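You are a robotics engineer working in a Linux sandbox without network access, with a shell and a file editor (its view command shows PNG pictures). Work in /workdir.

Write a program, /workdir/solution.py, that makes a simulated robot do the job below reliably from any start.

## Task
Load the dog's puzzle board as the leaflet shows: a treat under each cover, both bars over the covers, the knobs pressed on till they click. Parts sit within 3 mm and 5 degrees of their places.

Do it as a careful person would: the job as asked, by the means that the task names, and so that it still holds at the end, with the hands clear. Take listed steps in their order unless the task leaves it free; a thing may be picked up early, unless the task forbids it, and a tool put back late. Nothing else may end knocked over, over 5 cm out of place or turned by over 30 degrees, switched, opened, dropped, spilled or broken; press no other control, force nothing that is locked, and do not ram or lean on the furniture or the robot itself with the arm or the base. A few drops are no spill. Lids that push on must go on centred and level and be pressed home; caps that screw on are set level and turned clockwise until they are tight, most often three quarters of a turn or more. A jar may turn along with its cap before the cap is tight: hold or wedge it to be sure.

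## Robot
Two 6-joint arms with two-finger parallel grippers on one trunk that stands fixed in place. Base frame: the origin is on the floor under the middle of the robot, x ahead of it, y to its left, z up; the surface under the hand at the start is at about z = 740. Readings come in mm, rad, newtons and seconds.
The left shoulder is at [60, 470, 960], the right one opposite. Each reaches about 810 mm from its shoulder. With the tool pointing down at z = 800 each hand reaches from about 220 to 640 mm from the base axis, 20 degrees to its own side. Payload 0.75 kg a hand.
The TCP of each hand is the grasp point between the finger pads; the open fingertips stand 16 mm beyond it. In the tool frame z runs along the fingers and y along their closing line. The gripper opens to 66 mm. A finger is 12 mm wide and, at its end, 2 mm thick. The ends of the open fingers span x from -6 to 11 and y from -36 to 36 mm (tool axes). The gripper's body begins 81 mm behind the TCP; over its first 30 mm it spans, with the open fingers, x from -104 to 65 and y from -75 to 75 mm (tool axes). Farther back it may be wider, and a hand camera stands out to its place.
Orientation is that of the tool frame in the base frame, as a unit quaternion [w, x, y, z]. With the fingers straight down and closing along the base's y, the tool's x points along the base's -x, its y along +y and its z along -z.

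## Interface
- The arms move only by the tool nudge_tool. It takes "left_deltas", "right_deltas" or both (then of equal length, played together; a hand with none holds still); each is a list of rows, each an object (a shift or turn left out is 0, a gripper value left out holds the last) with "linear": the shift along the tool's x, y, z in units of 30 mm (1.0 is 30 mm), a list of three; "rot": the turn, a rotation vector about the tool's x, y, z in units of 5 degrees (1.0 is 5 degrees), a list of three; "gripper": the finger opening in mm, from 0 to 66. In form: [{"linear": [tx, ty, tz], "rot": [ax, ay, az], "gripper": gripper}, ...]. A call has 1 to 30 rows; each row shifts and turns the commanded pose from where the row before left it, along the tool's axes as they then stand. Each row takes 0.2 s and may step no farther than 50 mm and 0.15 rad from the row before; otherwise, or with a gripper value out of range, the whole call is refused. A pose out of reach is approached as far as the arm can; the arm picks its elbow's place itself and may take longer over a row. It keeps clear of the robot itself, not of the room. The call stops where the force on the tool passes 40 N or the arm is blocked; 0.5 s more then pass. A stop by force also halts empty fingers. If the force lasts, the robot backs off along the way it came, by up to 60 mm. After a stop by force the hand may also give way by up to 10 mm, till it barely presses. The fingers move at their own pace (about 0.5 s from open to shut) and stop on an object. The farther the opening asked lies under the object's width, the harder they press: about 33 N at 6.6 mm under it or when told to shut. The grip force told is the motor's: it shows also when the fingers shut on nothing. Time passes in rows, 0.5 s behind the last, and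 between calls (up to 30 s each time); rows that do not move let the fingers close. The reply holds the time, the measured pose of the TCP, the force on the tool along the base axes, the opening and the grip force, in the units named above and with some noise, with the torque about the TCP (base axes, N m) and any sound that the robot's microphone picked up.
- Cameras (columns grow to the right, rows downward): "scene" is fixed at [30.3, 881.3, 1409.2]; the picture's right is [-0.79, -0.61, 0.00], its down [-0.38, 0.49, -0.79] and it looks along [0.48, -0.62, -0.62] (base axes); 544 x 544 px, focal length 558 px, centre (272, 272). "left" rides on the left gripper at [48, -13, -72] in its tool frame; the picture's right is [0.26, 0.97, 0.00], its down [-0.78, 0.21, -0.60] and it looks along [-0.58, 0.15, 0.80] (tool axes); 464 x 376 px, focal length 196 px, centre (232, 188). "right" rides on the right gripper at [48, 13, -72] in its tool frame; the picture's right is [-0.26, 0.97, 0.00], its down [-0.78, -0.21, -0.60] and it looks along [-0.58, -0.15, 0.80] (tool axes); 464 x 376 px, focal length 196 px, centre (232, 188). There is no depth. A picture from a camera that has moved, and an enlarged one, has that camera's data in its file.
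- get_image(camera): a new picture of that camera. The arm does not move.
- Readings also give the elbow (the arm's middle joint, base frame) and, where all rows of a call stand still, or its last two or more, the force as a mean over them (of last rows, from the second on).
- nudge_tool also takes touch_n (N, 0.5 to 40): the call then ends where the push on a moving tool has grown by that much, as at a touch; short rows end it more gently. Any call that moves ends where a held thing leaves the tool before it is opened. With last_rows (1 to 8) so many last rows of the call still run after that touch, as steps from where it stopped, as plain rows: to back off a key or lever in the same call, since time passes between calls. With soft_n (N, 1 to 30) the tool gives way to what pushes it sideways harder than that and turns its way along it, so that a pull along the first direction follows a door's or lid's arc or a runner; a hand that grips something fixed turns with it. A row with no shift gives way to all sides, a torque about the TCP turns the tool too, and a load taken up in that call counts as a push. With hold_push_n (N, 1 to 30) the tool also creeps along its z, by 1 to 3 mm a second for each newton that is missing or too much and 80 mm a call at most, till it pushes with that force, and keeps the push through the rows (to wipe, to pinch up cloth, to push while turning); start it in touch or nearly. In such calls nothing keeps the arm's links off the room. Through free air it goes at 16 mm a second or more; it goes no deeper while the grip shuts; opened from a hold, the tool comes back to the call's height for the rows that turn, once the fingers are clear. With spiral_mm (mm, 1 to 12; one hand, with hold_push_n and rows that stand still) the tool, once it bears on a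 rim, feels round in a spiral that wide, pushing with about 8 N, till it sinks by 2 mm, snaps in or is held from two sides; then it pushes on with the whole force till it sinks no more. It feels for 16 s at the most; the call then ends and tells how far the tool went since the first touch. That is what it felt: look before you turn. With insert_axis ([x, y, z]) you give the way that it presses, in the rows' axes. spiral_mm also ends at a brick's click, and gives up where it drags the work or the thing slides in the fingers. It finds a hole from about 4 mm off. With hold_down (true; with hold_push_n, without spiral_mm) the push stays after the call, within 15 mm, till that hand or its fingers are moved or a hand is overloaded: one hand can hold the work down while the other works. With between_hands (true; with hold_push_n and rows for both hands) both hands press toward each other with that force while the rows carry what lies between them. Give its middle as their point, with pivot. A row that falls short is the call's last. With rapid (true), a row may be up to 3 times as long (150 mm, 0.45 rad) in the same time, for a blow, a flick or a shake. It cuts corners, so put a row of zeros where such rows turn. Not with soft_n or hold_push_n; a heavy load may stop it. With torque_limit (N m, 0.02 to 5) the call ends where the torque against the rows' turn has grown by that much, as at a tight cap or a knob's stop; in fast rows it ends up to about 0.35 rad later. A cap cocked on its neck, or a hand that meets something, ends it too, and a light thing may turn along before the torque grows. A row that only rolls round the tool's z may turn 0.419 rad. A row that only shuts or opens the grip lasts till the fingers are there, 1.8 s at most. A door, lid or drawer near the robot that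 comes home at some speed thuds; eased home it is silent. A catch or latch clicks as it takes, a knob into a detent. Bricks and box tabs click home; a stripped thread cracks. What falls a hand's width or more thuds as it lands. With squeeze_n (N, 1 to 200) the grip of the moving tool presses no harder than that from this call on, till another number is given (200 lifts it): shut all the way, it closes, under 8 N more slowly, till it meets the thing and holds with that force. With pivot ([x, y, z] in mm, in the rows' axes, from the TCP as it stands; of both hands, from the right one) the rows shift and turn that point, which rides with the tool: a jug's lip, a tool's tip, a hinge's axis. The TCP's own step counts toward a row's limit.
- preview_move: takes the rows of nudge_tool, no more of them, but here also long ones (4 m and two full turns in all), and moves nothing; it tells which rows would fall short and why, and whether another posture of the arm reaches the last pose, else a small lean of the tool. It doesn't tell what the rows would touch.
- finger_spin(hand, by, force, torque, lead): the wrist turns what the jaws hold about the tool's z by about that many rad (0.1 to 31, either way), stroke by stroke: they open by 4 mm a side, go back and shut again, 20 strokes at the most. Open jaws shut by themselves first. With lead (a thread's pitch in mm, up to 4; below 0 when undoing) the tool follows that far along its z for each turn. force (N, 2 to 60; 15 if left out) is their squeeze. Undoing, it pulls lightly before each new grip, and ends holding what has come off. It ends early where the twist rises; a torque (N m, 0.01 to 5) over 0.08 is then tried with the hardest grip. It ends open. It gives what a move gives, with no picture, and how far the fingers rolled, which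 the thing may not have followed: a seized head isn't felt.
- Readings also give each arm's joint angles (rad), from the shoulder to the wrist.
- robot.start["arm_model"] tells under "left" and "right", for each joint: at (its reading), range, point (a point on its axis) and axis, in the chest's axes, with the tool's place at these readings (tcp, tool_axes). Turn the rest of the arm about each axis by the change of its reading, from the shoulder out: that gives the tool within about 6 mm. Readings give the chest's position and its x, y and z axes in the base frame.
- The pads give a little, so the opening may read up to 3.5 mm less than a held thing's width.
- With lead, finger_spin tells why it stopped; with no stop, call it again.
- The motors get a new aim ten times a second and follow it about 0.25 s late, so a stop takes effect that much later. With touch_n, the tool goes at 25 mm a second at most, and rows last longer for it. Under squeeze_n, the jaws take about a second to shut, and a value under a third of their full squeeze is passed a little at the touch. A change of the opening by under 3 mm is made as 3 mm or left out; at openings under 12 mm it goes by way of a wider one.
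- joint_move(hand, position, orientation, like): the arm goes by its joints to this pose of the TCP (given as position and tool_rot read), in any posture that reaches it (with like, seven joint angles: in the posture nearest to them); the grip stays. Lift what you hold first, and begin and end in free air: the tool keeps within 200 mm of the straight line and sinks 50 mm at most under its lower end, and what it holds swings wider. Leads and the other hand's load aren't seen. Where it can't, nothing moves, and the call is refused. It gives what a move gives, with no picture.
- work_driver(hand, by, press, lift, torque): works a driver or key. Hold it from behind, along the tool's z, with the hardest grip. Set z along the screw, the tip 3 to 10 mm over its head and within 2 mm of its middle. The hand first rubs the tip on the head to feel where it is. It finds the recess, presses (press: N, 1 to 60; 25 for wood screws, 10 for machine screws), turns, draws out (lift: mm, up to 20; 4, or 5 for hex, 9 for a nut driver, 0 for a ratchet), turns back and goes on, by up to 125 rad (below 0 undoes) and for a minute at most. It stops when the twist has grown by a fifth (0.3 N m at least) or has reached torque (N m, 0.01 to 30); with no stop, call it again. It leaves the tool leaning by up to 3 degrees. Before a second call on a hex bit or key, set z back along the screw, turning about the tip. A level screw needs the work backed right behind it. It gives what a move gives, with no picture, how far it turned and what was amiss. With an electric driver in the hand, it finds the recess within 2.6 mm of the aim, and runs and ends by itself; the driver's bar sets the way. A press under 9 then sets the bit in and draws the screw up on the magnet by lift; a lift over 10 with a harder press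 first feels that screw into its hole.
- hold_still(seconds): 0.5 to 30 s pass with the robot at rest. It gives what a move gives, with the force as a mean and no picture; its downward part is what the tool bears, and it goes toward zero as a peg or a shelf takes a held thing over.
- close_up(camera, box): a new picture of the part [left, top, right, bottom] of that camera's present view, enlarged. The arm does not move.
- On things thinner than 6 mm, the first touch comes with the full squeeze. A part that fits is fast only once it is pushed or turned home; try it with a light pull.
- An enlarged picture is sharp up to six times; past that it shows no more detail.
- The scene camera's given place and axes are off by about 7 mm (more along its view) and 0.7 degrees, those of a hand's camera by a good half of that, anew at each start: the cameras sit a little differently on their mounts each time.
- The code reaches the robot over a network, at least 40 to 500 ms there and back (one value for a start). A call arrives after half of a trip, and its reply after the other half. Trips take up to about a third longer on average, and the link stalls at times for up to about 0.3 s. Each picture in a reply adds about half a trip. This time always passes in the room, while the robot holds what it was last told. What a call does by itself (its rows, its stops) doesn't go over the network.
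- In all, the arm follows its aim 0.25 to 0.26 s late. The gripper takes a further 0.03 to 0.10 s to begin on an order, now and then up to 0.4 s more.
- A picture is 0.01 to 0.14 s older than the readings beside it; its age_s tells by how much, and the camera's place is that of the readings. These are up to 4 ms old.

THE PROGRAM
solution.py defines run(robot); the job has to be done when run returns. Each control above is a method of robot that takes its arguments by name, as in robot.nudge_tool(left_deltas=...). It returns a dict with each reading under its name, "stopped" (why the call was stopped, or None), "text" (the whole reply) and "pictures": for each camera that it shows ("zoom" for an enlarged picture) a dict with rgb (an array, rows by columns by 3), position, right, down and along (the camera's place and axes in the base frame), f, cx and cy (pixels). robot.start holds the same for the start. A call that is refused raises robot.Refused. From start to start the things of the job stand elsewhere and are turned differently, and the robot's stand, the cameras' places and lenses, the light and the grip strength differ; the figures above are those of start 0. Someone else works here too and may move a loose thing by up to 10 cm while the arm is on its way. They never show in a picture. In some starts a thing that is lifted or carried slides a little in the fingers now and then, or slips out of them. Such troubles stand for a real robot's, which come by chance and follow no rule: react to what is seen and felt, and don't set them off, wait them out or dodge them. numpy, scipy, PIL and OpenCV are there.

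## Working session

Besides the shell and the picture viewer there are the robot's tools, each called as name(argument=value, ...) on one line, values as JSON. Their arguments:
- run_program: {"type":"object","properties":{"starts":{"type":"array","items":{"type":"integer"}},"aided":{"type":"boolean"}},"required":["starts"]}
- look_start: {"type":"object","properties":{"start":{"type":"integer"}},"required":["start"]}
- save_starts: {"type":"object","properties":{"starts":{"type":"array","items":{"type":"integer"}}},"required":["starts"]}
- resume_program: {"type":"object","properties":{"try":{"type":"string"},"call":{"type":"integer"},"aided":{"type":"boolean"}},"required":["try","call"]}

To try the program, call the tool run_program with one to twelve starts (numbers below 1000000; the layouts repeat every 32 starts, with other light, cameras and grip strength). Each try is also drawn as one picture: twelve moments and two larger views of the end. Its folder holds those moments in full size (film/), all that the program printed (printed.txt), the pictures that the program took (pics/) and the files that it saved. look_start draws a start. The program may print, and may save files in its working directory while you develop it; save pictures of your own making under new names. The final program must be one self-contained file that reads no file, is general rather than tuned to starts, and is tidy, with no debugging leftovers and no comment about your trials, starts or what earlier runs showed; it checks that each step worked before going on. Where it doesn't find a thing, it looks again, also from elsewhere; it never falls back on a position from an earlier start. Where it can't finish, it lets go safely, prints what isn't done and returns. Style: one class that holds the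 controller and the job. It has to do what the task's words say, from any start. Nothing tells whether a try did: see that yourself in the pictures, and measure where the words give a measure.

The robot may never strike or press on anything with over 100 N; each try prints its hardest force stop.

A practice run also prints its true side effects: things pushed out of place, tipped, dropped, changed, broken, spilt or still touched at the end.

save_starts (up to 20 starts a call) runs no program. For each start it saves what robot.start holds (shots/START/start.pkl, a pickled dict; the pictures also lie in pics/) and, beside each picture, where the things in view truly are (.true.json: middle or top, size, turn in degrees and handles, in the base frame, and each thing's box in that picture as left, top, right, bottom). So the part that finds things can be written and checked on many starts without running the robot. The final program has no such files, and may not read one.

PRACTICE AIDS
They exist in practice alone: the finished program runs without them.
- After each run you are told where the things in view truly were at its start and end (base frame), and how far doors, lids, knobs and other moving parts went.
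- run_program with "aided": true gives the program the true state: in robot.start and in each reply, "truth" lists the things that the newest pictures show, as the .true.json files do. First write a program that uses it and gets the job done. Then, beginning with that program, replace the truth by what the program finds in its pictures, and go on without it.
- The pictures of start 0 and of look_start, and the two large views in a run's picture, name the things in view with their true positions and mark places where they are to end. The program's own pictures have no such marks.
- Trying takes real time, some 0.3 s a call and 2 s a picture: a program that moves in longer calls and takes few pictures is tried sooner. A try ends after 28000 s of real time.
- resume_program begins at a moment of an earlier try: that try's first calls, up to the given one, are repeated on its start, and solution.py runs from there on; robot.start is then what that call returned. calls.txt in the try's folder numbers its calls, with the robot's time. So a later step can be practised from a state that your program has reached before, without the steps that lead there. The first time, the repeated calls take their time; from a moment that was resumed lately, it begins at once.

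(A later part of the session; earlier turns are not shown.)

```bash
cd /workdir && cat src/a_head.py
```

```text
"""Loads the dog's puzzle board: six treats, six covers, two bars and two knobs.

The hand cameras find every part by fitting its outline to the edges in their
pictures. Views of the board calibrate both arms at the start. The board is then
drawn within reach, and each part is measured on the table, again in the fingers
over its place, and once more after it has been let go.

Lengths are in mm and angles in rad. A pose is a 4 x 4 matrix; a thing's origin
is the middle of its underside.
"""
from types import SimpleNamespace as Record

import cv2
import numpy as np
from numpy.linalg import inv, norm
from scipy.optimize import least_squares
from scipy.spatial import ConvexHull
from scipy.spatial.transform import Rotation

DEGREE = np.pi / 180
UP = np.array([0., 0., 1.])


# Poses

def shift(x, y, z):
    x, y, z = np.broadcast_arrays(x, y, z)
    pose = np.tile(np.eye(4), x.shape + (1, 1))
    pose[..., :3, 3] = np.stack([x, y, z], -1)
    return pose


def turn(axis, angle):
    i, j = (axis + 1) % 3, (axis + 2) % 3
    pose = np.tile(np.eye(4), np.shape(angle) + (1, 1))
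    pose[..., i, i] = pose[..., j, j] = np.cos(angle)
    pose[..., j, i], pose[..., i, j] = np.sin(angle), -np.sin(angle)
    return pose


def from_twist(twist):
    pose = shift(*twist[:3])
    pose[:3, :3] = Rotation.from_rotvec(twist[3:]).as_matrix()
    return pose


def to_twist(pose):
    return np.r_[pose[:3, 3], Rotation.from_matrix(pose[:3, :3]).as_rotvec()]


def carry(pose, points):
    return np.asarray(points) @ pose[:3, :3].T + pose[:3, 3]


def unit(vectors):
    return vectors / norm(vectors, axis=-1, keepdims=True)


def raised(pose, height):
    return shift(0, 0, height) @ pose


def heading(pose):
    return np.arctan2(pose[1, 0], pose[0, 0])


def tilt(pose):
    return np.arccos(np.clip(pose[2, 2], -1, 1))


def flat(pose):
    """A pose's place and heading on the table, as complex numbers."""
    return complex(*pose[:2, 3]), np.exp(1j * heading(pose))


def apart(one, other):
    return norm(one[:2, 3] - other[:2, 3])


def levelled(pose, height):
    return shift(*pose[:2, 3], height) @ turn(2, heading(pose))


def pointing(yaw, lean):
    """The fingers point down, leaning towards the compass direction yaw."""
    return turn(2, yaw) @ turn(1, np.pi - np.asarray(lean))


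# The arm, from its shoulder: waist, shoulder, elbow, forearm roll, wrist pitch, wrist roll

UPPER_ARM, ELBOW_OFFSET, FOREARM, HAND = 300., 59.5, 300., 199.8
JOINT_RANGE = np.array([[-1.5, -1.2, .48, -1.7, .22, -2.85], [1.5, 1.2, 2.9, 1.7, 2.1, 2.85]])
PLATFORM_FRONT, PLATFORM_TOP = 170., 835.


def forward(q):
    return (turn(2, q[..., 0]) @ turn(1, q[..., 1]) @ shift(ELBOW_OFFSET, 0, UPPER_ARM)
            @ turn(1, q[..., 2]) @ shift(0, 0, FOREARM)
            @ turn(2, q[..., 3]) @ turn(1, q[..., 4]) @ turn(2, q[..., 5]) @ shift(0, 0, HAND))


def inverse(pose):
    wrist = pose[..., :3, 3] - HAND * pose[..., :3, 2]
    upper, kink = np.hypot(ELBOW_OFFSET, UPPER_ARM), np.arctan2(ELBOW_OFFSET, UPPER_ARM)
    cosine = ((wrist ** 2).sum(-1) - upper ** 2 - FOREARM ** 2) / (2 * upper * FOREARM)
    bend = np.arccos(np.clip(cosine, -1, 1))
    waist = np.arctan2(wrist[..., 1], wrist[..., 0])
    shoulder = (np.arctan2(norm(wrist[..., :2], axis=-1), wrist[..., 2]) - kink
                - np.arctan2(FOREARM * np.sin(bend), upper + FOREARM * np.cos(bend)))
    rest = turn(1, -shoulder - bend - kink) @ turn(2, -waist) @ pose
    return np.stack([waist, shoulder, bend + kink, np.arctan2(rest[..., 1, 2], rest[..., 0, 2]),
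                     np.arccos(np.clip(rest[..., 2, 2], -1, 1)),
                     np.arctan2(rest[..., 2, 1], -rest[..., 2, 0])], -1)


def within_range(q, spare=0.):
    return ((q > JOINT_RANGE[0] + spare) & (q < JOINT_RANGE[1] - spare)).all(-1)


def jacobian(q, point=(0, 0, 0)):
    """How a point of the tool shifts, and how the tool turns, with each joint."""
    pose, nudged = forward(q), forward(q + 1e-5 * np.eye(6))
    return np.array([np.r_[carry(p, point) - carry(pose, point), to_twist(p @ inv(pose))[3:]]
                     for p in nudged]).T / 1e-5


# Shapes. An outline is a list of sides, each given by its outward normal and its distance.

def polygon(distances, first=0.):
    angles = first * DEGREE + np.arange(len(distances)) * 2 * np.pi / len(distances)
    return np.c_[np.cos(angles), np.sin(angles), distances]


def ellipse(a, b, count=24):
    x, y, _ = polygon(np.zeros(count)).T
    return np.c_[x, y, np.hypot(a * x, b * y)]


def rectangle(a, b, corner):
    x, y, _ = polygon(np.zeros(16)).T
    return np.c_[x, y, (a - corner) * abs(x) + (b - corner) * abs(y) + corner]


def ring(outline, grow, z, at=(0, 0)):
    pairs = np.stack([outline, np.roll(outline, -1, 0)], 1)
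    corners = np.linalg.solve(pairs[..., :2], pairs[..., 2:] + grow)[..., 0] + at
    return np.c_[corners, np.full(len(corners), z)]


def solid(colour, points):
    """A convex body. One without a colour is not looked for; it only hides other things."""
    return Record(colour=colour, points=points,
                  planes=np.unique(ConvexHull(points).equations.round(4), axis=0))


def prism(colour, outline, profile, at=(0, 0)):
    return solid(colour, np.vstack([ring(outline, grow, z, at) for grow, z in profile]))


def rim(colour, points, bevel=0., by_tint=0.):
    """An edge of a top face, which lies to the left of it. It shows by its shade, and so much by its tint."""
    return Record(colour=colour, points=points, bevel=bevel, by_tint=by_tint)


def dotted(loop, pitch):
    """Evenly spaced points along a closed line, and its direction at each."""
    sides = np.roll(loop, -1, 0) - loop
    lengths = norm(sides, axis=1)
    ends = np.cumsum(lengths)
    marks = np.arange(pitch / 2, ends[-1], pitch)
    k = np.searchsorted(ends, marks)
    return loop[k] + sides[k] * (1 - (ends[k] - marks) / lengths[k])[:, None], sides[k]


def pierces(body, eye, points, margin, depth):
    """Whether the rays from the eye, drawn depth times as far as the points, meet the body."""
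    outside = body.planes[:, :3] @ eye + body.planes[:, 3] - margin
    rate = (points - eye) @ body.planes[:, :3].T + 1e-9
    crossing = -outside / rate
    return (np.where(rate < 0, crossing, 0).max(1, initial=0)
            < np.where(rate > 0, crossing, np.inf).min(1, initial=depth))


# The gripper: a finger's sections as (z, least x, greatest x, thickness), then boxes behind them

FINGER = [(17.5, -3, 8, 2), (-25, -12, 17, 19), (-42, -19, 23, 31), (-66, -21, 21, 27)]
GRIPPER_BOXES = [((-28, 28), (-75, 75), (-111, -78)), ((42, 66), (-24, 24), (-92, -69)),
                 ((-104, -25), (-25, 25), (-150, -95))]
PAD = np.array([2.5, 0., 11.])


def finger_section(section, gap, side):
    z, low, high, thickness = section
    return np.array([[x, side * (gap / 2 + y), z]
                     for x, y in ((low, 0), (high, 0), (high, thickness), (low, thickness))])


def gripper_points(gap):
    levels = [np.array([np.interp(-z, [-s[0] for s in FINGER], column) for column in zip(*FINGER)])
              for z in np.arange(FINGER[0][0], FINGER[-1][0], -7.)]
    points = [dotted(finger_section(level, gap, side), 6)[0] for level in levels for side in (-1, 1)]
    for box in GRIPPER_BOXES:
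        axes = [np.linspace(low, high, int((high - low) / 14) + 2) for low, high in box]
        points.append(np.stack(np.meshgrid(*axes), -1).reshape(-1, 3))
    return np.vstack(points)


def gripper_body(kind):
    """What has to stay clear of things as this kind of part is let go: all but the fingertips."""
    points = gripper_points(kind.width + kind.spare)
    return points[points[:, 2] < -15]


# The puzzle

TINTS = {'table': (-.17, -.07), 'white': (0, 0), 'wood': (.25, -.38), 'brown': (.33, -.25),
         'red': (.98, -.04), 'blue': (-.5, .58), 'yellow': (.2, -1.19), 'green': (-.62, -.54),
         'orange': (.66, -.72), 'purple': (.27, .66)}
GLARE = {'brown': (.17, -.08)}
BOARD_TOP, RECESS_FLOOR, WELL_FLOOR, COLLAR_TOP, POST_TOP = 39., 30., 8., 44., 70.
POSTS = [(116, -46), (-116, 46)]
BAR_HOLES = [(-111, 0), (-35, 0), (41, 0), (111, 0)]


def top_face(colour, outline, edge, pitch, solids=()):
    """How a part looks where its sides are in deep shade."""
    return Record(outline=outline, rims=[rim(colour, edge)], pitch=pitch,
                  solids=[solid(None, body.points) for body in solids])


def cover_kind(colour, outline, symmetry, well):
    plate = prism(colour, outline, [(-1.3, 0), (0, 1.3), (0, 12), (-1, 13)])
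    stem = prism(colour, ellipse(6.8, 6.8, 16), [(0, 13), (0, 35.5), (-1.6, 38)])
    return Record(colour=colour, outline=outline, symmetry=symmetry, solids=[plate, stem], rims=[],
                  seated=top_face(colour, outline, ring(outline, 0, 12.4), 1.5, [stem]),
                  pitch=1.5, height=38, face=11, width=14, tips=18., sides=24, squeeze=200, spare=14,
                  well=well, seats=[shift(*well, RECESS_FLOOR)], entry=9., release=0.,
                  firmness=(1, .7, 1), limits=(2.2, 2.5, 4.5, 4.5 if symmetry < 24 else 360))


# A kind tells how a part looks (face: the height at which it is sought), how it is gripped (tips: the
# fingertips' height on it), and how far above its seat it begins to enter and is let go.
COVERS = {
    'round cover': cover_kind('red', ellipse(25.45, 25.45), 24, (-106, -46)),
    'square cover': cover_kind('blue', polygon([23.4, 31.3] * 4), 4, (-30, -46)),
    'triangle cover': cover_kind('yellow', polygon([32.1, 20.2] * 3, 90), 3, (46, -46)),
    'pentagon cover': cover_kind('purple', polygon([23.6] * 5, -90), 5, (-46, 46)),
    'oval cover': cover_kind('orange', ellipse(30.4, 20.2), 2, (30, 46)),
    'hexagon cover': cover_kind('green', polygon([25.4] * 6, 90), 6, (106, 46))}
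WELLS = [kind.well for kind in COVERS.values()]
TREAT_OUTLINE, BAR_OUTLINE = rectangle(8.4, 8.4, 3.4), rectangle(135, 16, 5.5)
TREAT = Record(colour='brown', outline=TREAT_OUTLINE, symmetry=4, rims=[],
               solids=[prism('brown', TREAT_OUTLINE, [(-2.7, 0), (0, 3), (0, 14), (-2.7, 17)])],
               seated=top_face('brown', TREAT_OUTLINE, ring(TREAT_OUTLINE, 0, 15), 1.),
               pitch=1., height=17, face=13, width=17, tips=8.5, sides=4, squeeze=4, spare=4.5,
               seats=[shift(*well, WELL_FLOOR) for well in WELLS], entry=22., release=5., firmness=(.3, .1, .3))
BAR = Record(colour='brown', outline=BAR_OUTLINE, symmetry=1,
             solids=[prism(None, BAR_OUTLINE, [(0, 0), (0, 14)])],
             rims=[rim('brown', ring(ellipse(10, 10), 0, 14, hole)[::-1], 1.5, 1.) for hole in BAR_HOLES]
             + [rim('brown', ring(BAR_OUTLINE, 0, 14), 0., 1.)],
             pitch=2.5, height=14, face=10, width=32, tips=3., sides=2, squeeze=200, spare=14,
             seats=[turn(2, yaw) @ shift(5, -46, COLLAR_TOP) for yaw in (0, np.pi)], entry=26., release=0.,
             firmness=(.1, .3, .7), limits=(3.5, 3, 4.5, 3))
KNOB = Record(colour='white', outline=ellipse(15, 15), symmetry=24, rims=[],
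              solids=[prism('white', ellipse(14.65, 14.65), [(-1.5, 0), (0, 2), (0, 20), (-3.4, 26)])],
              pitch=1.5, height=26, face=13, width=30, tips=6., sides=24, squeeze=200, spare=14,
              seats=[shift(*post, COLLAR_TOP + BAR.height) for post in POSTS], entry=12., release=0.,
              firmness=(1, .7, 1), limits=(4, 7, 10, 360))
BAR.seated, KNOB.seated = BAR, KNOB
BAR_ENDS = Record(outline=BAR_OUTLINE, solids=BAR.solids, rims=BAR.rims[:1] + BAR.rims[3:], pitch=2.5)
BAR_MIDDLE = Record(outline=BAR_OUTLINE, solids=[], rims=BAR.rims[1:3], pitch=1.5)


def board_kind(covered=()):
    """The board, with these kinds of cover in their recesses."""
    outline = rectangle(150, 95, 9)
    rims = [rim('wood', ring(outline, 0, BOARD_TOP))]
    solids = [prism(None, outline, [(0, 0), (0, BOARD_TOP - 2)])]
    for post in POSTS:
        solids.append(prism(None, ellipse(7, 7, 12), [(0, BOARD_TOP), (0, POST_TOP)], post))
    for kind in COVERS.values():
        if any(kind is other for other in covered):
            rims.append(rim(kind.colour, carry(kind.seats[0], kind.seated.rims[0].points)))
            solids.append(solid(None, carry(kind.seats[0], kind.seated.solids[0].points)))
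        else:
            rims.append(rim('wood', ring(kind.outline, 2.4, BOARD_TOP, kind.well)[::-1], 1.5))
    return Record(colour='wood', outline=outline, symmetry=1, rims=rims, solids=solids, pitch=3.,
                  height=POST_TOP, face=BOARD_TOP)


# Pictures

def chroma(rgb):
    logs = np.log(rgb + 4)
    return logs[..., ::2] - logs[..., 1:2]


def likeness(rgb, cast, colour):
    """Near 1 where the tint is nearer to this colour than to any other, in light or shade."""
    tint = chroma(rgb) - cast

    def distance(*tints):
        return np.min([norm(tint - np.clip(tint @ pure / (pure @ pure + 1e-6), .8, 1.4)[..., None] * pure, axis=-1)
                       for pure in np.float32(tints)], 0)

    own = distance(*(tints[colour] for tints in (TINTS, GLARE) if colour in tints))
    return 1 / (1 + (own / (distance(*(TINTS[name] for name in TINTS if name != colour)) + 1e-4)) ** 4)


def pixels(view, points):
    seen = carry(inv(view.pose), points)
    return (view.centre + view.focal * seen[..., :2] / np.maximum(seen[..., 2:], 1e-3)).astype(np.float32)


def shown(view, spots):
    """Whether these pixels lie in the picture and clear of the fingers."""
    height, width = view.open.shape
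    return view.open[np.clip(spots[..., 1], 0, height - 1).astype(int),
                     np.clip(spots[..., 0], 0, width - 1).astype(int)] > 0


def sampled(view, spots):
    spots = np.clip(spots, -9, 9999)
    return cv2.remap(view.rgb, spots[..., 0], spots[..., 1], cv2.INTER_LINEAR,
                     borderMode=cv2.BORDER_REPLICATE)


def contour(view, kind, pose, screens):
    """Yields the visible stretches of a thing's edges: points and outward normals in its frame."""
    camera = inv(pose) @ view.pose
    eye = camera[:3, 3]
    loops = [(edge, None) for edge in kind.rims]
    for body in kind.solids:
        seen = carry(inv(camera), body.points)
        ahead = seen[:, 2] > 8
        if body.colour and ahead.sum() > 3:
            hull = cv2.convexHull(np.float32(seen[ahead, :2] / seen[ahead, 2:]), clockwise=True,
                                  returnPoints=False)[:, 0]
            loops.append((rim(body.colour, body.points[ahead][hull], by_tint=1.), body))
    for edge, owner in loops:
        points, ways = dotted(edge.points, kind.pitch)
        bevel = edge.bevel
        if bevel:
            lip = bevel * (unit(np.cross(ways, UP)) - UP)
            points = points + lip * ((np.cross(points - eye, ways) * lip).sum(1) > 0)[:, None]
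        clear = shown(view, pixels(view, carry(pose, points)))
        points, ways, clear = points[clear], ways[clear], clear[clear]
        for body in kind.solids:
            if body is not owner:
                blends = owner is not None and body.colour == edge.colour
                clear &= ~pierces(body, eye, points, *((.7, np.inf) if blends else (-.2 - bevel, .99)))
        for screen in screens:
            into = inv(screen.pose) @ pose
            for body in screen.kind.solids:
                clear &= ~pierces(body, carry(into, eye), carry(into, points), 1.5, .97)
        if clear.any():
            yield edge, owner is None, points[clear], unit(np.cross(points - eye, ways)[clear])


def edges(view, kind, pose, span, screens):
    """Seeks each edge point along its normal; a row holds point, normal, offset, pixel size, found."""
    rows = [np.zeros((0, 9))]
    for edge, is_rim, points, normals in contour(view, kind, pose, screens):
        places, across = carry(pose, points), normals @ pose[:3, :3].T
        pixel = .5 / norm(pixels(view, places + .5 * across) - pixels(view, places), axis=1)
        stride = np.maximum(span / 16, .4 * pixel)
        offsets = stride[:, None] * np.arange(-20, 21)
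        rgb = sampled(view, pixels(view, places[:, None] + offsets[..., None] * across[:, None]))
        alike = likeness(rgb, view.arm.cast, edge.colour)
        change = rgb[:, 3:-5] - rgb[:, 5:-3]
        strength = edge.by_tint * norm(change, axis=2) * (alike[:, :-8] - alike[:, 8:]).clip(0)
        if is_rim:
            channel = np.insert(TINTS[edge.colour], 1, 0).argmax()
            bright = alike * rgb[..., channel]
            strength += np.sqrt((bright[:, 3:-5] - bright[:, 5:-3]).clip(0)
                                * (change[..., channel] + .3 * norm(change, axis=2)).clip(0))
        before, at, after = strength[:, :-2], strength[:, 1:-1], strength[:, 2:]
        peaks = at * ((at >= before) & (at > after))
        best = np.arange(len(points)), peaks.argmax(1)
        between = .5 * (before - after)[best] / np.minimum((before - 2 * at + after)[best], -1e-6)
        offset = (best[1] - 15 + between.clip(-.5, .5)) * stride
        rows.append(np.c_[points, normals, offset, pixel, peaks[best] > 3])
    return np.vstack(rows)


def belief(shifts, turns, frame=np.eye(4)):
    """How firmly a guess is held that may be off by so many mm and degrees in this frame of the thing."""
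    rotation, place = inv(frame)[:3, :3], inv(frame)[:3, 3]
    seen = np.block([[rotation, np.cross(place, rotation.T).T], [np.zeros((3, 3)), rotation]])
    seen /= np.r_[shifts, np.multiply(turns, DEGREE)][:, None]
    return seen.T @ seen


def standing(sideways, height, tipped, turned):
    return belief((sideways, sideways, height), (tipped, tipped, turned))


def track(views, kind, guess, prior, spans, screens=()):
    """Fits a thing's pose to its edges, seeking them within each span in turn.

    The score is the share of its visible edges that were found; share is their length in girths.
    """
    pose = guess
    for span in spans:
        rows = np.vstack([edges(view, kind, pose, span, screens) for view in views])
        slopes = np.c_[rows[:, 3:6], np.cross(rows[:, :3], rows[:, 3:6])]
        offset, pixel, found = rows[:, 6:].T
        move, strayed = np.zeros(6), to_twist(inv(guess) @ pose)
        for slack in (3, 2, 1, 1, 1):
            miss = (offset - slopes @ move) / (slack * np.maximum(span / 6, .6 * pixel))
            weight = found / (1 + miss ** 2) / (.4 + pixel) ** 2
            info = slopes.T @ (slopes * weight[:, None])
            move = np.linalg.solve(info + prior, slopes.T @ (weight * offset) - prior @ strayed)
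        pose = pose @ from_twist(move)
    good = (found * (abs(offset - slopes @ move) < .5 + .8 * pixel)).sum()
    girth = len(dotted(ring(kind.outline, 0, 0), kind.pitch)[0])
    return Record(pose=pose, info=info, score=good / max(len(rows), 12), share=good / girth,
                  visible=len(rows) / girth)


# A map of the table top

CELL = 3.
CELLS = np.stack(np.meshgrid(np.arange(150, 930, CELL), np.arange(-810, 810, CELL), indexing='ij'), -1)


def cell_of(points):
    index = np.round((points[..., :2] - CELLS[0, 0]) / CELL).astype(int)
    return tuple(np.clip(index[..., k], 0, CELLS.shape[k] - 1) for k in (0, 1))


def paint(grid, points, value):
    corners = np.int32(np.round((points[:, 1::-1] - CELLS[0, 0, ::-1]) / CELL * 16))
    cv2.fillConvexPoly(grid, cv2.convexHull(corners), value, shift=4)


def stencil(kind, yaw):
    """Scores up to 2 where the thing's outline is filled and has an empty band around it."""
    size = int(norm(ring(kind.outline, 18, 0), axis=1).max() / CELL) + 1
    spots = np.stack(np.mgrid[-size:size + 1, -size:size + 1], -1) * CELL @ turn(2, yaw)[:2, :2]
    beyond = (spots @ kind.outline[:, :2].T - kind.outline[:, 2]).max(-1)
    inside, band = beyond < -1, (beyond > 5) & (beyond < 16)
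    return np.float32(inside / inside.sum() - band / band.sum())


def slides(kind, holes, middles, facings, room):
    """Where straight pulls by each hole can bring a thing from these flat poses, by a free way."""
    edge = dotted(ring(kind.outline, 0, 0), 16)[0][:, :2] @ [1, 1j]

    def clearance(middle, facing):
        points = middle[:, None] + facing[:, None] * edge
        return room[cell_of(np.stack([points.real, points.imag], -1))].min(1)

    steps = 10 * np.exp(1j * np.arange(0, 360, 15) * DEGREE)
    origin, hole, step = (grid.ravel() for grid in np.meshgrid(np.arange(len(middles)), holes, steps))
    least = np.minimum(clearance(middles, facings) - 1, 12)
    middle, facing, ends = middles[origin], facings[origin], []
    for count in range(1, 31):
        lever = facing * hole
        facing = facing * np.exp(1j * (lever.conj() * step).imag / (kind.outline[0, 2] ** 2 + abs(hole) ** 2))
        middle = middle + lever + step - facing * hole
        free = clearance(middle, facing) > least[origin].clip(0)
        origin, hole, step, middle, facing = (row[free] for row in (origin, hole, step, middle, facing))
        ends.append((origin, hole, count * step, middle, facing))
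    return Record(**dict(zip(('origin', 'hole', 'way', 'middle', 'facing'), map(np.concatenate, zip(*ends)))))
```

```bash
cd /workdir && cat src/b_arms.py
```

```text
# Joint friction: how far the command must lead a joint that moves, to either side of its rest
FRICTION = np.array([.003, .022, .0085, .0035, .005, .0045])
TRAVEL_HEIGHT = 96.
FARTHEST_VIEW = 580.  # keeps the hand short of the leaflet
STEEPEST = 30  # degrees of lean with which a part is still fitted
COARSE, FINE = (14, 10, 7, 5, 3, 2, 1.5), (5, 3, 2, 1.5, 1.5)
UNCALIBRATED, ON_TABLE = standing(30, 15, 4, 30), standing(8, .7, .25, 3)


class PuzzleLoader:
    """The controller and the job. A step that fails raises RuntimeError and is tried anew."""

    def __init__(self, robot):
        self.robot = robot
        self.table = 740.
        self.arms = []
        for hand, sign in (('left', -1), ('right', 1)):
            model = robot.start['arm_model'][hand]
            shoulder = shift(*np.round(np.add(model['point'][1], robot.start['chest position'])))
            self.arms.append(Record(
                hand=hand, signs=np.array([sign, 1, 1, sign, 1, sign]), shoulder=shoulder, base=shoulder,
                offsets=np.zeros(6), mount=np.eye(4), cast=np.zeros(2, np.float32), lenses=[],
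                aim=None, way=np.zeros(6), bias=np.zeros(6), parked=False, held=None, hold=None, usual=None))
        self.read(robot.start)
        self.board = Record(name='board', kind=board_kind(), pose=None, seat=None, lost=False)
        kinds = [('treat', TREAT)] * 6 + list(COVERS.items()) + [('bar', BAR)] * 2 + [('knob', KNOB)] * 2
        self.parts = [Record(name=name, kind=kind, pose=None, last=None, seat=None, done=False,
                             clicked=False, grasps=0, misses=0, looks=0) for name, kind in kinds]
        self.pressed = None
        self.bare = np.zeros(CELLS.shape[:2], bool)
        self.dice = np.random.default_rng(0)

    # Moving the arms

    def read(self, reply):
        self.reply = reply
        for arm in self.arms:
            q = np.array(reply[arm.hand + '_joint angles'])[[0, 1, 3, 4, 5, 6]] * arm.signs
            miss = reply[arm.hand + '_position'] - (arm.shoulder @ forward(q))[:3, 3]
            slopes = jacobian(q)[:3]
            arm.q = q + slopes.T @ np.linalg.solve(slopes @ slopes.T + 4e4 * np.eye(3), miss)
            arm.gap = reply[arm.hand + '_finger_gap']
            arm.force = np.array(reply[arm.hand + '_wrist_force'])

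    def call(self, control, **arguments):
        try:
            self.read(getattr(self.robot, control)(**arguments))
        except self.robot.Refused as refusal:
            raise RuntimeError(f'{control} was refused: {refusal}') from None
        if self.pressed and 'snap' in self.reply['text']:
            self.pressed.clicked = True
        return self.reply

    @staticmethod
    def tool(arm, q=None):
        """Where the tool truly is at these joint readings."""
        return arm.base @ forward((arm.q if q is None else q) + arm.offsets)

    @staticmethod
    def joints(arm, pose):
        """The joint readings at which the tool truly has this pose."""
        return inverse(inv(arm.base) @ pose) - arm.offsets

    @staticmethod
    def lead(arm, q):
        """How far the command has to be ahead of the joints, against friction and weight."""
        pose = forward(q)
        load = norm(pose[:2, 3] - HAND * pose[:2, 2]) / 500
        return (arm.way * FRICTION + [0, -.026, -.005, 0, 0, 0] + arm.bias) * [1, load, 1, 1, 1, 1]

    def anchor(self, arm):
        """Gives the arm an absolute command where it stands, so that relative rows can follow."""
        arm.way = np.zeros(6)
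        aim = arm.q + self.lead(arm, arm.q)
        pose = arm.shoulder @ forward(aim)
        x, y, z, w = Rotation.from_matrix(pose[:3, :3]).as_quat()
        self.call('joint_move', hand=arm.hand, position=pose[:3, 3].tolist(), orientation=[w, x, y, z],
                  like=np.insert(aim * arm.signs, 2, 0).tolist())
        arm.aim = aim

    def nudge(self, arm, rows, **options):
        """Plays these rows. A stop leaves the command unknown, so the arm is then anchored."""
        stop = self.call('nudge_tool', **{arm.hand + '_deltas': rows}, **options)['stopped']
        slipped = stop and arm.held and 'left the tool' in stop
        if slipped:
            self.forget(self.release(arm))
        if stop or 'hold_push_n' in options:
            self.anchor(arm)
        if slipped:
            raise RuntimeError(f'a part has slipped out of the {arm.hand} hand')
        return stop

    def send(self, arm, aims):
        """Plays these joint commands as rows."""
        rows = []
        for aim in aims:
            whole = to_twist(inv(forward(arm.aim)) @ forward(aim))
            count = 1 + int(max(norm(whole[:3]) / 42, norm(whole[3:]) / .13))
            poses = forward(np.linspace(arm.aim, aim, count + 1))
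            for step in map(to_twist, inv(poses[:-1]) @ poses[1:]):
                rows.append({'linear': (step[:3] / 30).tolist(), 'rot': (step[3:] / DEGREE / 5).tolist()})
            arm.aim = aim
        arm.parked = False
        for first in range(0, len(rows), 30):
            if stop := self.nudge(arm, rows[first:first + 30]):
                raise RuntimeError(f'the {arm.hand} arm was stopped: {stop}')

    def push(self, arm, force, slant=0., **options):
        """Bears down with this force, slanted towards the shoulder against the joints' friction."""
        tool = self.tool(arm)
        way = slant * unit((arm.shoulder - tool)[:3, 3] * [1, 1, 0]) - UP
        self.nudge(arm, [{}] * 12, hold_push_n=force, insert_axis=(unit(way) @ tool[:3, :3]).tolist(), **options)

    def glide(self, arm, goals, pace=25.):
        """Moves through these poses by at most pace a row, keeping to the heights between them."""
        if not within_range(self.joints(arm, goals[-1]), -.1):
            raise RuntimeError(f'the {arm.hand} arm cannot reach there')
        aims, q = [], arm.q
        for goal in goals:
            start, end = self.tool(arm, q), self.joints(arm, goal)
            count = 1 + int(max(norm(goal[:3, 3] - start[:3, 3]) / pace, abs(end - q).max() / .11))
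            poses = self.tool(arm, np.linspace(q, end, count + 1)[1:])
            line = np.linspace(start[:3, 3], goal[:3, 3], count + 1)[1:]
            axes = slice(0, 3) if apart(start, goal) < 60 and abs(end - q)[3:].max() < .5 else slice(2, 3)
            poses[:, axes, 3] = line[:, axes]
            for step in self.joints(arm, poses):
                arm.way = np.where(abs(step - q) > 4e-4, np.sign(step - q), arm.way)
                q = step
                aims.append(q + self.lead(arm, q))
            aims.append(aims[-1])
        self.send(arm, aims)

    def trim(self, arm, goal, point, pace=4.):
        """Makes a small move of a point of the tool, by as few of the stickier joints as will do."""
        slopes, now = jacobian(arm.q + arm.offsets, point), self.tool(arm)
        error = np.r_[carry(goal, point) - carry(now, point), to_twist(goal @ inv(now))[3:]]
        slack = np.array([.15, .15, 1.2, .7 * DEGREE, .7 * DEGREE, .2 * DEGREE])
        for free in ([3, 4, 5], [0, 3, 4, 5], [1, 3, 4, 5], [0, 1, 3, 4, 5], [0, 2, 3, 4, 5], range(6)):
            move = np.zeros(6)
            move[free] = np.linalg.lstsq(slopes[:, free] / slack[:, None], error / slack, rcond=None)[0]
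            if (abs(slopes @ move - error) < slack).all():
                break
        way = np.where(abs(move) > 8e-4, np.sign(move), arm.way)
        before = self.lead(arm, arm.q)
        arm.way = way
        start = arm.aim + .85 * (self.lead(arm, arm.q) - before)
        count = 1 + int(norm(error[:3]) / pace)
        self.send(arm, [start + move * min(k / count, 1) for k in range(1, count + 2)])

    def settle(self, arm, goal, point=PAD, within=.7):
        """Trims until the point is that near its goal sideways, and the tool is set right."""
        for _ in range(7):
            now = self.tool(arm)
            miss, twist = carry(goal, point) - carry(now, point), to_twist(goal @ inv(now))[3:] / DEGREE
            if (norm(miss[:2]) < within and abs(miss[2]) < 2.5
                    and norm(twist[:2]) < 1.3 and abs(twist[2]) < .7 * within):
                return
            self.trim(arm, raised(goal, -miss[2] * (abs(miss[2]) < 2.5)), point)

    def descend(self, arm, goal, point, guided=0.):
        """Lowers a point of the tool to its goal; gives up where it is held up.

        Over the last guided mm, the part is left to find its own way sideways.
        """
        lag = 0.
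        while lag < (5 if arm.force[2] > 6 else 13):
            now = self.tool(arm)
            height = (carry(now, point) - carry(goal, point))[2]
            if height < 1.25:
                return True
            step = height / np.ceil(height / 11)
            self.trim(arm, raised(goal, height - step) if height > guided else raised(now, -step), point)
            lag += step - (carry(now, point) - carry(self.tool(arm), point))[2]
        return False

    def relax(self, arm):
        """Takes all push out of the command, so that the tool stays put when it lets go."""
        arm.way = np.zeros(6)
        self.send(arm, [arm.q + self.lead(arm, arm.q)])

    def rise(self, arm, height):
        self.glide(arm, [raised(self.tool(arm), height)], 8)

    def underside(self, arm, pose):
        """The lowest height of the gripper and what it holds, with the tool at this pose."""
        points = gripper_points(arm.gap)
        if arm.held:
            points = np.vstack([points, carry(arm.hold, arm.held.kind.solids[0].points)])
        return carry(pose, points)[:, 2].min()

    def aloft(self, arm, pose):
        return raised(pose, max(0., self.table + TRAVEL_HEIGHT - self.underside(arm, pose)))

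    def travel(self, arm, goal):
        """Goes up, over everything on the table and down, with the other arm out of the way."""
        for other in self.arms:
            if other is not arm:
                self.park(other)
        now = self.tool(arm)
        self.glide(arm, [self.aloft(arm, now), self.aloft(arm, goal), goal])
        if norm((goal - self.tool(arm))[:3, 3]) > 18:
            self.anchor(arm)
            raise RuntimeError(f'the {arm.hand} arm fell short')
        arm.bias += .3 * (self.joints(arm, goal) - arm.q).clip(-.012, .012)

    def park(self, arm):
        if not arm.parked:
            outward = -.25 * arm.signs[0]
            goal = arm.shoulder @ turn(2, outward) @ shift(290, 0, 0) @ pointing(0, 0)
            self.glide(arm, [self.aloft(arm, self.tool(arm)), goal], 35)
            arm.parked = True

    def grip(self, arm, gap, squeeze=200):
        self.nudge(arm, [{'gripper': gap}], squeeze_n=squeeze)

    def release(self, arm):
        """Books the held part as lying where the arm has it now."""
        part, arm.held = arm.held, None
        part.pose = self.tool(arm) @ arm.hold
        return part
```

```bash
cd /workdir && cat src/c_sight.py
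```

```text
    # Seeing

    def look(self, arm):
        """Takes a picture with the hand's camera, whose place also tells the joints more finely."""
        picture = self.robot.get_image(camera=arm.hand)['pictures'][arm.hand]
        camera = shift(*picture['position'])
        camera[:3, :3] = Rotation.from_matrix(
            np.array([picture['right'], picture['down'], picture['along']]).T).as_matrix()
        arm.lenses.append(to_twist(inv(arm.shoulder @ forward(arm.q)) @ camera))
        arm.lens = from_twist(np.median(arm.lenses, 0))
        arm.q = inverse(inv(arm.shoulder) @ camera @ inv(arm.lens))
        view = Record(arm=arm, q=arm.q, gap=arm.gap, lens=arm.lens, focal=picture['f'],
                      centre=np.array([picture['cx'], picture['cy']]) - .5,
                      rgb=cv2.GaussianBlur(np.float32(picture['rgb']), (0, 0), .7))
        self.orient(view)
        return view

    def orient(self, view):
        """Works out where the camera stood and which pixels the fingers leave open."""
        tool = self.tool(view.arm, view.q)
        view.pose = tool @ view.arm.mount @ view.lens
        hidden = np.zeros(view.rgb.shape[:2], np.uint8)
        for side in (-1, 1):
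            sections = [carry(tool, finger_section(section, view.gap, side)) for section in FINGER]
            for pair in zip(sections, sections[1:]):
                spots = np.int32(np.clip(pixels(view, np.vstack(pair)), -9999, 9999))
                cv2.fillConvexPoly(hidden, cv2.convexHull(spots), 1)
        margin = 2 * int(view.focal / (90 if view.arm.offsets.any() else 16)) + 1
        view.open = np.pad(1 - cv2.dilate(hidden, np.ones((margin, margin)))[3:-3, 3:-3], 3)

    def from_above(self, view, height):
        """The picture laid out on the map, for that height, and the cells that it shows."""
        places = np.dstack([CELLS, np.full(CELLS.shape[:2], self.table + height)])
        spots = pixels(view, places)
        steep = unit(view.pose[:3, 3] - places)[..., 2] > .42
        return sampled(view, spots), shown(view, spots) & steep & (CELLS[..., 0] > PLATFORM_FRONT)

    def balance(self, arm, views):
        """Takes the camera's colour cast from the commonest tint before the robot, the table's."""
        middle = (abs(CELLS - [470, 0]) < [230, 520]).all(-1)
        tints = np.vstack([chroma(rgb[known & middle]) for rgb, known in
                           (self.from_above(view, 0) for view in views)])
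        tint = np.median(tints, 0)
        for reach in (.3, .15, .08, .05, .05):
            tint = np.median(tints[norm(tints - tint, axis=1) < reach], 0)
        arm.cast = np.float32(tint - TINTS['table'])

    def note_bare(self, view):
        rgb, known = self.from_above(view, 0)
        self.bare |= known & (likeness(rgb, view.arm.cast, 'table') > .5)

    def things(self, without=None):
        """The things whose place is known, brought up to date with the board and the hands."""
        for part in self.parts:
            if part.seat is not None:
                part.pose = self.board.pose @ part.seat
        for arm in self.arms:
            if arm.held:
                arm.held.pose = self.tool(arm) @ arm.hold
        return [thing for thing in [self.board] + self.parts
                if thing is not without and thing.pose is not None]

    def screens(self, thing):
        """The other things that may stand between a camera and this one."""
        return [other for other in self.things(thing)
                if thing is not self.board or other.seat is None or other.kind.width > 20]

    def spot(self, view, kind, level=0., prior=standing(30, 1.5, 1, 30)):
        """Every fit of this kind of thing that the view bears out, standing level above the table."""
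        rgb, known = self.from_above(view, level + kind.face)
        signal = np.float32(known * (2 * likeness(rgb, view.arm.cast, kind.colour) - 1))
        long = kind.symmetry == 1
        yaws = np.arange(0, np.pi, 5 * DEGREE) if long else np.arange(0, 2 * np.pi / kind.symmetry, .35)
        if not hasattr(kind, 'stencils'):
            kind.stencils = [stencil(kind, yaw) for yaw in yaws]
        scores = np.array([cv2.filter2D(signal, -1, pattern, borderType=cv2.BORDER_CONSTANT)
                           for pattern in kind.stencils])
        fits = []
        for _ in range(10):
            k, i, j = np.unravel_index(scores.argmax(), scores.shape)
            if scores[k, i, j] < .8:
                break
            place = shift(*CELLS[i, j], self.table + level)
            tries = [yaws[k], yaws[k] + np.pi] if long else yaws
            spans = COARSE[2 * (kind is TREAT):]
            screens = [thing for thing in self.things() if thing.seat is not None and thing.kind is BAR]
            fits.append(max((track([view], kind, place @ turn(2, yaw), prior, spans, screens) for yaw in tries),
                            key=lambda fit: fit.score))
            taken = np.zeros(known.shape, np.uint8)
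            paint(taken, carry(place @ turn(2, yaws[k]), ring(kind.outline, 16, 0) * (1 + .4 * long)), 1)
            scores[:, taken > 0] = 0
        return [fit for fit in fits if fit.score > .7 and fit.share > .5 - .25 * bool(screens)]

    def take_stock(self, views, levels=(0.,)):
        """Gives a pose to each missing part that these views show."""
        for kind in {id(part.kind): part.kind for part in self.parts if part.pose is None}.values():
            fits = [fit for view in views for level in levels
                    for fit in self.spot(view, kind, level + 4 * (kind is TREAT and not level))]
            for fit in sorted(fits, key=lambda fit: -fit.score - .2 * min(fit.share, 1)):
                missing = [part for part in self.parts if part.kind is kind and part.pose is None]
                if missing and self.plausible(kind, fit.pose):
                    missing[0].pose = self.right_way_round(views, fit.pose) if kind is BAR else fit.pose

    def plausible(self, kind, pose):
        """Whether a new find is not just a piece of something that is known."""
        middle = carry(pose, [0, 0, kind.face / 2])
        for other in self.things():
            inside = carry(inv(other.pose), middle)
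            beyond = (other.kind.outline[:, :2] @ inside[:2] - other.kind.outline[:, 2]).max()
            if beyond < 7 and -7 < inside[2] < other.kind.face + 3:
                return False
        return True

    @staticmethod
    def right_way_round(views, pose):
        """A bar's pose with its uneven middle holes where the views show them; None if they don't."""
        ways, scores = turn(2, np.array([0, np.pi])), np.zeros(2)
        for view in views:
            fit = track([view], BAR_ENDS, pose, standing(5, 1.5, .5, 3), COARSE[2:])
            if fit.visible > .9 and fit.score > .75:
                scores += [track([view], BAR_MIDDLE, fit.pose @ way, standing(*[.01] * 4), (2.5,)).score
                           for way in ways]
        return pose @ ways[scores.argmax()] if np.ptp(scores) > .35 else None

    @staticmethod
    def forget(part):
        part.last, part.pose, part.seat, part.looks = part.pose[:3, 3], None, None, 0

    def refit(self, views, thing, prior, least=.7, looks=None):
        """Measures a thing anew, near where it should be; tells whether it is there."""
        screens = self.screens(thing)
        fit = track(views, looks or thing.kind, thing.pose, prior, FINE, screens)
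        if fit.score < .88:
            fit = max(fit, track(views, looks or thing.kind, thing.pose, prior, COARSE, screens),
                      key=lambda fit: fit.score)
        if fit.score > least:
            thing.pose = fit.pose
        return fit.score > least

    def refit_board(self, view):
        self.board.pose = levelled(self.board.pose, self.table)
        self.board.lost = not self.refit([view], self.board, ON_TABLE, .55)
        if self.board.lost:
            raise RuntimeError('the board is not where it was')

    def viewpoint(self, arm, target, swing, elevation, distance, roll):
        """The tool pose from which the camera sees the target, above the fingers in its picture."""
        bearing = swing + np.arctan2(*(target - arm.shoulder[:3, 3])[1::-1])
        lens = arm.lens[:3, 3]
        ray = unit(np.array([-.27, -lens[1] / 150, 1.]))
        pose = pointing(bearing, np.pi / 2 - elevation - np.arcsin(-ray[0])) @ turn(2, roll)
        return shift(*target) @ pose @ shift(*-(lens + distance * ray))

    def circle(self, target, height, rolls):
        """Yields views of the target from different sides, as steep as an arm can take them."""
        arm = next((arm for arm in self.arms if arm.held), None) or min(
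            self.arms, key=lambda arm: norm(target - arm.shoulder[:3, 3]) + 90 * arm.parked)
        for roll in sorted(rolls, reverse=bool(arm.q[5] > 0)):
            roll += self.dice.uniform(-.2, .2)
            for elevation in np.arange(80, 20, -5) * DEGREE:
                pose = self.aloft(arm, self.viewpoint(arm, target, 0, elevation, height / np.sin(elevation), roll))
                if within_range(self.joints(arm, pose), .12) and pose[0, 3] < FARTHEST_VIEW:
                    self.travel(arm, pose)
                    if not arm.held and arm.gap < 60:
                        self.grip(arm, 66)
                    yield self.look(arm)
                    break

    def sweep(self, arm, twist=0.):
        """Pictures of all the table that lies within this arm's reach."""
        views = []
        for radius, lean, bearings in ((400, -5, (-.25, .4, 1.)), (520, 25, (.85, .35, -.1))):
            for bearing in bearings:
                swing = turn(2, arm.signs[0] * (bearing + twist / 2))
                self.travel(arm, arm.shoulder @ swing @ shift(radius, 0, 20) @ pointing(twist, lean * DEGREE))
                if arm.gap < 60:
                    self.grip(arm, 66)
                views.append(self.look(arm))
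        return views

    def search(self, part):
        """Looks for a missing part where it was last, and at every third try all over the table."""
        part.looks += 1
        if part.last is not None and part.looks % 3:
            target = np.r_[part.last[:2] + self.dice.uniform(-40, 40, 2) * (part.looks > 1), self.table + 20]
            views = list(self.circle(target, 310 if part.kind is BAR else 240, (-1.1, 0, 1.1)))
        else:
            views = [view for arm in self.arms for view in self.sweep(arm, self.dice.uniform(-.5, .5))]
        for other in self.things(self.board):
            if other.seat is None:
                fits = [track([view], other.kind, other.pose, standing(4, 2, 1, 6), FINE, self.screens(other))
                        for view in views]
                if max((fit.score for fit in fits if fit.visible > .7), default=1) < .55:
                    self.forget(other)
        for view in views:
            self.notice_treats(view)
        self.take_stock(views, (0, BOARD_TOP, BOARD_TOP + 4))

    def notice_treats(self, view):
        """Counts the treats that the view shows in wells taken for empty; tells whether there were any."""
        held = [arm.held for arm in self.arms if arm.held]
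        loose = [part for part in self.parts if part.kind is TREAT and part.seat is None
                 and not any(part is other for other in held)]
        fits = [(seat, track([view], TREAT.seated, self.board.pose @ seat, standing(4, 2, 1, 20), COARSE[2:], held))
                for seat in self.vacancies(TREAT) if norm((self.board.pose @ seat - view.pose)[:3, 3]) < 280]
        filled = [seat for seat, fit in fits if fit.score > .8 and fit.share > .72]
        for seat, part in zip(filled, sorted(loose, key=lambda part: part.pose is not None)):
            part.seat, part.pose, part.done = seat, self.board.pose @ seat, True
        return bool(filled and loose)

    def find_board(self, views, prior=standing(30, 1.5, 1, 30)):
        fits = [fit for view in views for fit in self.spot(view, self.board.kind, prior=prior)]
        if not fits:
            raise RuntimeError('the board is not to be seen')
        self.board.pose = max(fits, key=lambda fit: fit.score + .05 * fit.share).pose
        self.board.lost = False

    def regain_board(self):
        view = next(self.circle(self.board.pose[:3, 3], 320, [self.dice.uniform(-1, 1)]), None)
        if view is None:
            raise RuntimeError('the board is out of sight')
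        self.note_bare(view)
        if self.refit([view], self.board, standing(10, 1.5, .5, 5), .75):
            self.board.lost = False
        else:
            self.find_board([view])

    def study_board(self, arm, count=8):
        """Views the board from the most varied postures, and fits it in each view."""
        target = carry(self.board.pose, [0, 0, BOARD_TOP])
        poses = np.array([self.viewpoint(arm, target, swing, elevation * DEGREE, distance, roll)
                          for swing in (-.9, -.45, 0, .45, .9) for elevation in (42, 55, 70, 85)
                          for distance in (230, 280) for roll in (-1.1, -.5, 0, .5, 1.1)])
        postures = self.joints(arm, poses)
        usable = (within_range(postures, .15) & (poses[:, 2, 3] > self.table + 125)
                  & (poses[:, 0, 3] < FARTHEST_VIEW))
        poses, postures = poses[usable], postures[usable] * [2, 1.5, 1, 1.5, 1.5, .7]
        chosen = [norm(postures - postures.mean(0), axis=1).argmin()]
        while len(chosen) < count:
            chosen.append(norm(postures[:, None] - postures[chosen], axis=2).min(1).argmax())
        sightings = []
        for k in chosen[:1] + sorted(chosen[1:], key=lambda k: postures[k, 5]):
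            self.travel(arm, poses[k])
            view = self.look(arm)
            guesses = [fit.pose for fit in self.spot(view, self.board.kind, prior=UNCALIBRATED)]
            fits = [track([view], self.board.kind, guess, standing(30, 30, 5, 5), (20,) + COARSE)
                    for guess in guesses + [self.board.pose]]
            fit = max(fits, key=lambda fit: fit.score)
            if fit.score > .8 and fit.share > .6:
                doubt = inv(fit.info) + np.diag([.3] * 3 + [.001] * 3) ** 2
                sightings.append(Record(view=view, camera=inv(fit.pose) @ view.pose,
                                        weight=inv(np.linalg.cholesky(doubt))))
        return sightings

    def calibrate(self, sightings):
        """Fits joint offsets and camera mounts so that all sightings show one level board."""
        rough = levelled(self.board.pose, self.table)
        doubt = np.r_[50, 50, 4, .2, np.tile(np.r_[[.02, .008, .008, .04, .04, .04], [3.5] * 3, [.005] * 5], 2)]

        def misses(values):
            self.board.pose = rough @ shift(*values[:3]) @ turn(2, values[3])
            for arm, own in zip(self.arms, values[4:].reshape(2, -1)):
                arm.offsets, arm.mount = own[:6], from_twist(own[6:12])
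                arm.base = arm.shoulder @ turn(0, own[12]) @ turn(1, own[13])
            return np.array([s.weight @ to_twist(s.camera @ inv(
                self.tool(s.view.arm, s.view.q) @ s.view.arm.mount @ s.view.lens) @ self.board.pose)
                for s in sightings])

        best = least_squares(lambda x: np.r_[misses(x * doubt).ravel(), x], np.zeros(len(doubt)),
                             loss='soft_l1', f_scale=3).x
        agree = norm(misses(best * doubt), axis=1) < 8
        self.table = self.board.pose[2, 3]
        return all(sum(ok for ok, s in zip(agree, sightings) if s.view.arm is arm) >= 6 for arm in self.arms)

    def survey(self):
        """Calibrates the arms on the board and finds the parts."""
        views, twist = [], self.dice.uniform(-.3, .3) * bool(self.arms[0].lenses)
        for arm in self.arms:
            self.anchor(arm)
        for arm in self.arms:
            own = self.sweep(arm, twist)
            self.balance(arm, own)
            views += own
        self.find_board(views, UNCALIBRATED)
        sightings = [sighting for arm in self.arms[::-1] for sighting in self.study_board(arm)]
        if not (sightings and self.calibrate(sightings)):
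            raise RuntimeError('the views of the board do not agree')
        views += [sighting.view for sighting in sightings]
        for view in views:
            self.orient(view)
            self.note_bare(view)
        self.take_stock(views)
        return True
```

```bash
cd /workdir && cat src/d_plan.py
```

```text
    # Planning

    def relief(self, without=None):
        """How high the known things stand on each cell of the map, with a margin."""
        heights = np.float32(CELLS[..., 0] < PLATFORM_FRONT + 6) * np.float32(PLATFORM_TOP - self.table)
        things = [thing for thing in self.things(without) if not any(thing is arm.held for arm in self.arms)]
        bodies = [carry(thing.pose, body.points) for thing in things for body in thing.kind.solids]
        if without is not self.board:
            paint(heights, bodies.pop(0), BOARD_TOP + 3)
            for kind in COVERS.values():
                recess = self.board.pose @ kind.seats[0]
                paint(heights, carry(recess, ring(kind.outline, 0, 0)), RECESS_FLOOR + 2)
        for points in sorted(bodies, key=lambda points: points[:, 2].max()):
            paint(heights, points, points[:, 2].max() - self.table + 4)
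        return cv2.dilate(heights, np.ones((3, 3)))

    def room(self, without=None):
        """How far each cell is from the nearest one that is not known to be free table."""
        free = self.bare.astype(np.uint8)
        if without:
            paint(free, carry(without.pose, ring(without.kind.outline, 20, 0)), 1)
        free = cv2.morphologyEx(free, cv2.MORPH_CLOSE, np.ones((4, 4)))
        free[self.relief(without) > 0] = 0
        return CELL * cv2.distanceTransform(np.pad(free, 1), cv2.DIST_L2, 5)[1:-1, 1:-1]

    def clear(self, heights, points):
        return (points[:, 2] - self.table > heights[cell_of(points)]).all()

    def strain(self, arm, poses):
        """How awkward it is to come down to each of these tool poses; infinite out of reach."""
        q = self.joints(arm, poses)
        reached = within_range(q) & within_range(self.joints(arm, raised(poses, 80)), -.07)
        cost = (((1.15 - q[..., 2]).clip(0) / .4) ** 2 + ((.7 - q[..., 4]).clip(0) / .3) ** 2
                + ((q[..., 1] - 1.1).clip(0) / .05) ** 2 + (q[..., 3] / 1.2) ** 2 + (q[..., 5] / 2.4) ** 4)
        return np.where(reached, cost, np.inf)

    @staticmethod
    def fingertips_at(height, yaw, lean):
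        """The tool pose whose pads are over the origin and whose lowest tip is at that height."""
        return (shift(0, 0, height + 6.5 * np.cos(lean) + 5.5 * abs(np.sin(lean)))
                @ pointing(yaw, lean) @ shift(*-PAD))

    def vacancies(self, kind):
        taken = [part.seat for part in self.parts if part.kind is kind and part.seat is not None]
        return [seat for seat in kind.seats if all(apart(seat, other) > 20 for other in taken)]

    def fittings(self, kind):
        """Every pose on the board in which this kind of part is still wanted."""
        return np.array([seat @ turn(2, 2 * np.pi * k / kind.symmetry)
                         for seat in self.vacancies(kind) for k in range(kind.symmetry)])

    def stopovers(self, part):
        """Free places on the table, and how awkward it is to take the part to a seat from each."""
        kind = part.kind
        places = shift(*self.dice.uniform([220, -480], [680, 700], (5000, 2)).T, self.table)
        places = places @ turn(2, self.dice.uniform(-np.pi, np.pi, len(places)))
        edge = dotted(ring(kind.outline, 0, 0), 15)[0]
        room = self.room(part)[cell_of(edge @ places[:, :3, :3].swapaxes(1, 2) + places[:, None, :3, 3])].min(1)
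        usable = np.flatnonzero(room > 20)[:500]
        places, costs = places[usable], np.full(len(usable), np.inf)
        grasps = self.fingertips_at(kind.tips, *self.approaches(kind, STEEPEST - 5))
        seats = self.board.pose @ self.fittings(kind)
        for arm in self.arms:
            reach = norm((places - arm.shoulder)[:, :2, 3], axis=1)
            for grasp in grasps[::1 + len(grasps) // 60]:
                if self.choose_place(arm, part, inv(grasp), seats, 0) is not None:
                    costs = np.minimum(costs, self.strain(arm, places @ grasp) + ((reach - 420) / 50) ** 2)
        return places, costs + (45 / room[usable]) ** 2

    @staticmethod
    def approaches(kind, steepest):
        yaws, leans = np.meshgrid(np.arange(kind.sides) * 2 * np.pi / kind.sides,
                                  np.arange(-20, steepest + 1, 5) * DEGREE)
        return yaws.ravel(), leans.ravel()

    def choose_grasp(self, part, places, extra, steepest):
        """The easiest way to grip the part so that it can be set down at one of these places."""
        kind = part.kind
        yaws, leans = self.approaches(kind, steepest)
        grasps = self.fingertips_at(kind.tips, yaws, leans)
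        costs = np.full((len(self.arms), len(grasps), len(places)), np.inf)
        for arm, own in zip(self.arms, costs):
            first = self.strain(arm, part.pose @ grasps) + (leans / .3) ** 2
            first += self.dice.random(len(first)) * part.grasps
            able = np.isfinite(first)
            own[able] = first[able, None] + 2 * self.strain(arm, places @ grasps[able, None]) + extra
        heights = self.relief(part)
        gaps = [(gap, gripper_points(gap)) for gap in (kind.width + 22, kind.width + 10)]
        body = gripper_body(kind)
        for _ in range(400):
            side, k, place = np.unravel_index(costs.argmin(), costs.shape)
            if np.isinf(costs[side, k, place]):
                break
            gap = next((gap for gap, points in gaps
                        if self.clear(heights, carry(part.pose @ grasps[k], points))), None)
            if gap is None:
                costs[:, k] = np.inf
            elif self.clear(heights, carry(raised(places[place], kind.release) @ grasps[k], body)):
                return Record(arm=self.arms[side], grasp=grasps[k], gap=gap, cost=costs[side, k, place])
            else:
                costs[:, k, place] = np.inf
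        return None

    def choose_place(self, arm, part, hold, places, extra):
        """The index of the easiest of these places for a part held like that, or None."""
        goals = raised(places, part.kind.release) @ inv(hold)
        costs = 2 * self.strain(arm, goals) + extra
        if np.isinf(costs).all():
            return None
        heights, body = self.relief(part), gripper_body(part.kind)
        return next((k for k in np.argsort(costs)[:np.isfinite(costs).sum()]
                     if self.clear(heights, carry(goals[k], body))), None)

    def remoteness(self, thing, middles, facings):
        """How far the board's seats, or a bar's middle, lie beyond easy reach."""
        shoulders = np.array([flat(arm.shoulder)[0] for arm in self.arms])
        if thing is not self.board:
            return (abs(np.subtract.outer(middles, shoulders)).min(-1) - 480).clip(0)
        seats = np.multiply.outer(np.array(WELLS + POSTS) @ [1, 1j], facings) + middles
        return norm((abs(np.subtract.outer(seats, shoulders)) - 590).clip(0), axis=(0, -1)) / 2

    def choose_drag(self, thing, holes, tips):
        """The pull by one of the holes that, with another to follow, leaves the thing nearest."""
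        room, heights, points = self.room(thing), self.relief(thing), gripper_points(0)
        holes = np.array(holes) @ [1, 1j]
        now = self.remoteness(thing, *flat(thing.pose))
        first = slides(thing.kind, holes, *np.atleast_1d(*flat(thing.pose)), room)
        costs = self.remoteness(thing, first.middle, first.facing) + abs(first.way) / 40
        tried = self.dice.permutation(np.argsort(costs)[:600])[:120]
        second = slides(thing.kind, holes, first.middle[tried], first.facing[tried], room)
        np.minimum.at(costs, tried[second.origin], self.remoteness(thing, second.middle, second.facing) + 10
                      + (abs(first.way[tried[second.origin]]) + abs(second.way)) / 40)
        leans = np.arange(0, 46, 5) * DEGREE
        for k in np.argsort(costs)[:(costs < now - 18).sum()]:
            start = carry(thing.pose, [first.hole[k].real, first.hole[k].imag, 0])
            way = np.array([first.way[k].real, first.way[k].imag, 0])
            for arm in sorted(self.arms, key=lambda arm: norm(start - arm.shoulder[:3, 3])):
                yaw = np.arctan2(*(start - arm.shoulder[:3, 3])[1::-1])
                tools = shift(*start) @ self.fingertips_at(tips, yaw, leans)
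                efforts = self.strain(arm, tools) + self.strain(arm, shift(*way) @ tools) + (leans / .3) ** 2
                tool = tools[efforts.argmin()]
                if np.isfinite(efforts.min()) and all(
                        self.clear(heights, carry(shift(*way * share) @ tool, points))
                        for share in np.linspace(0, 1, 12)):
                    return Record(arm=arm, grasp=inv(thing.pose) @ tool, way=way)
        return None
```

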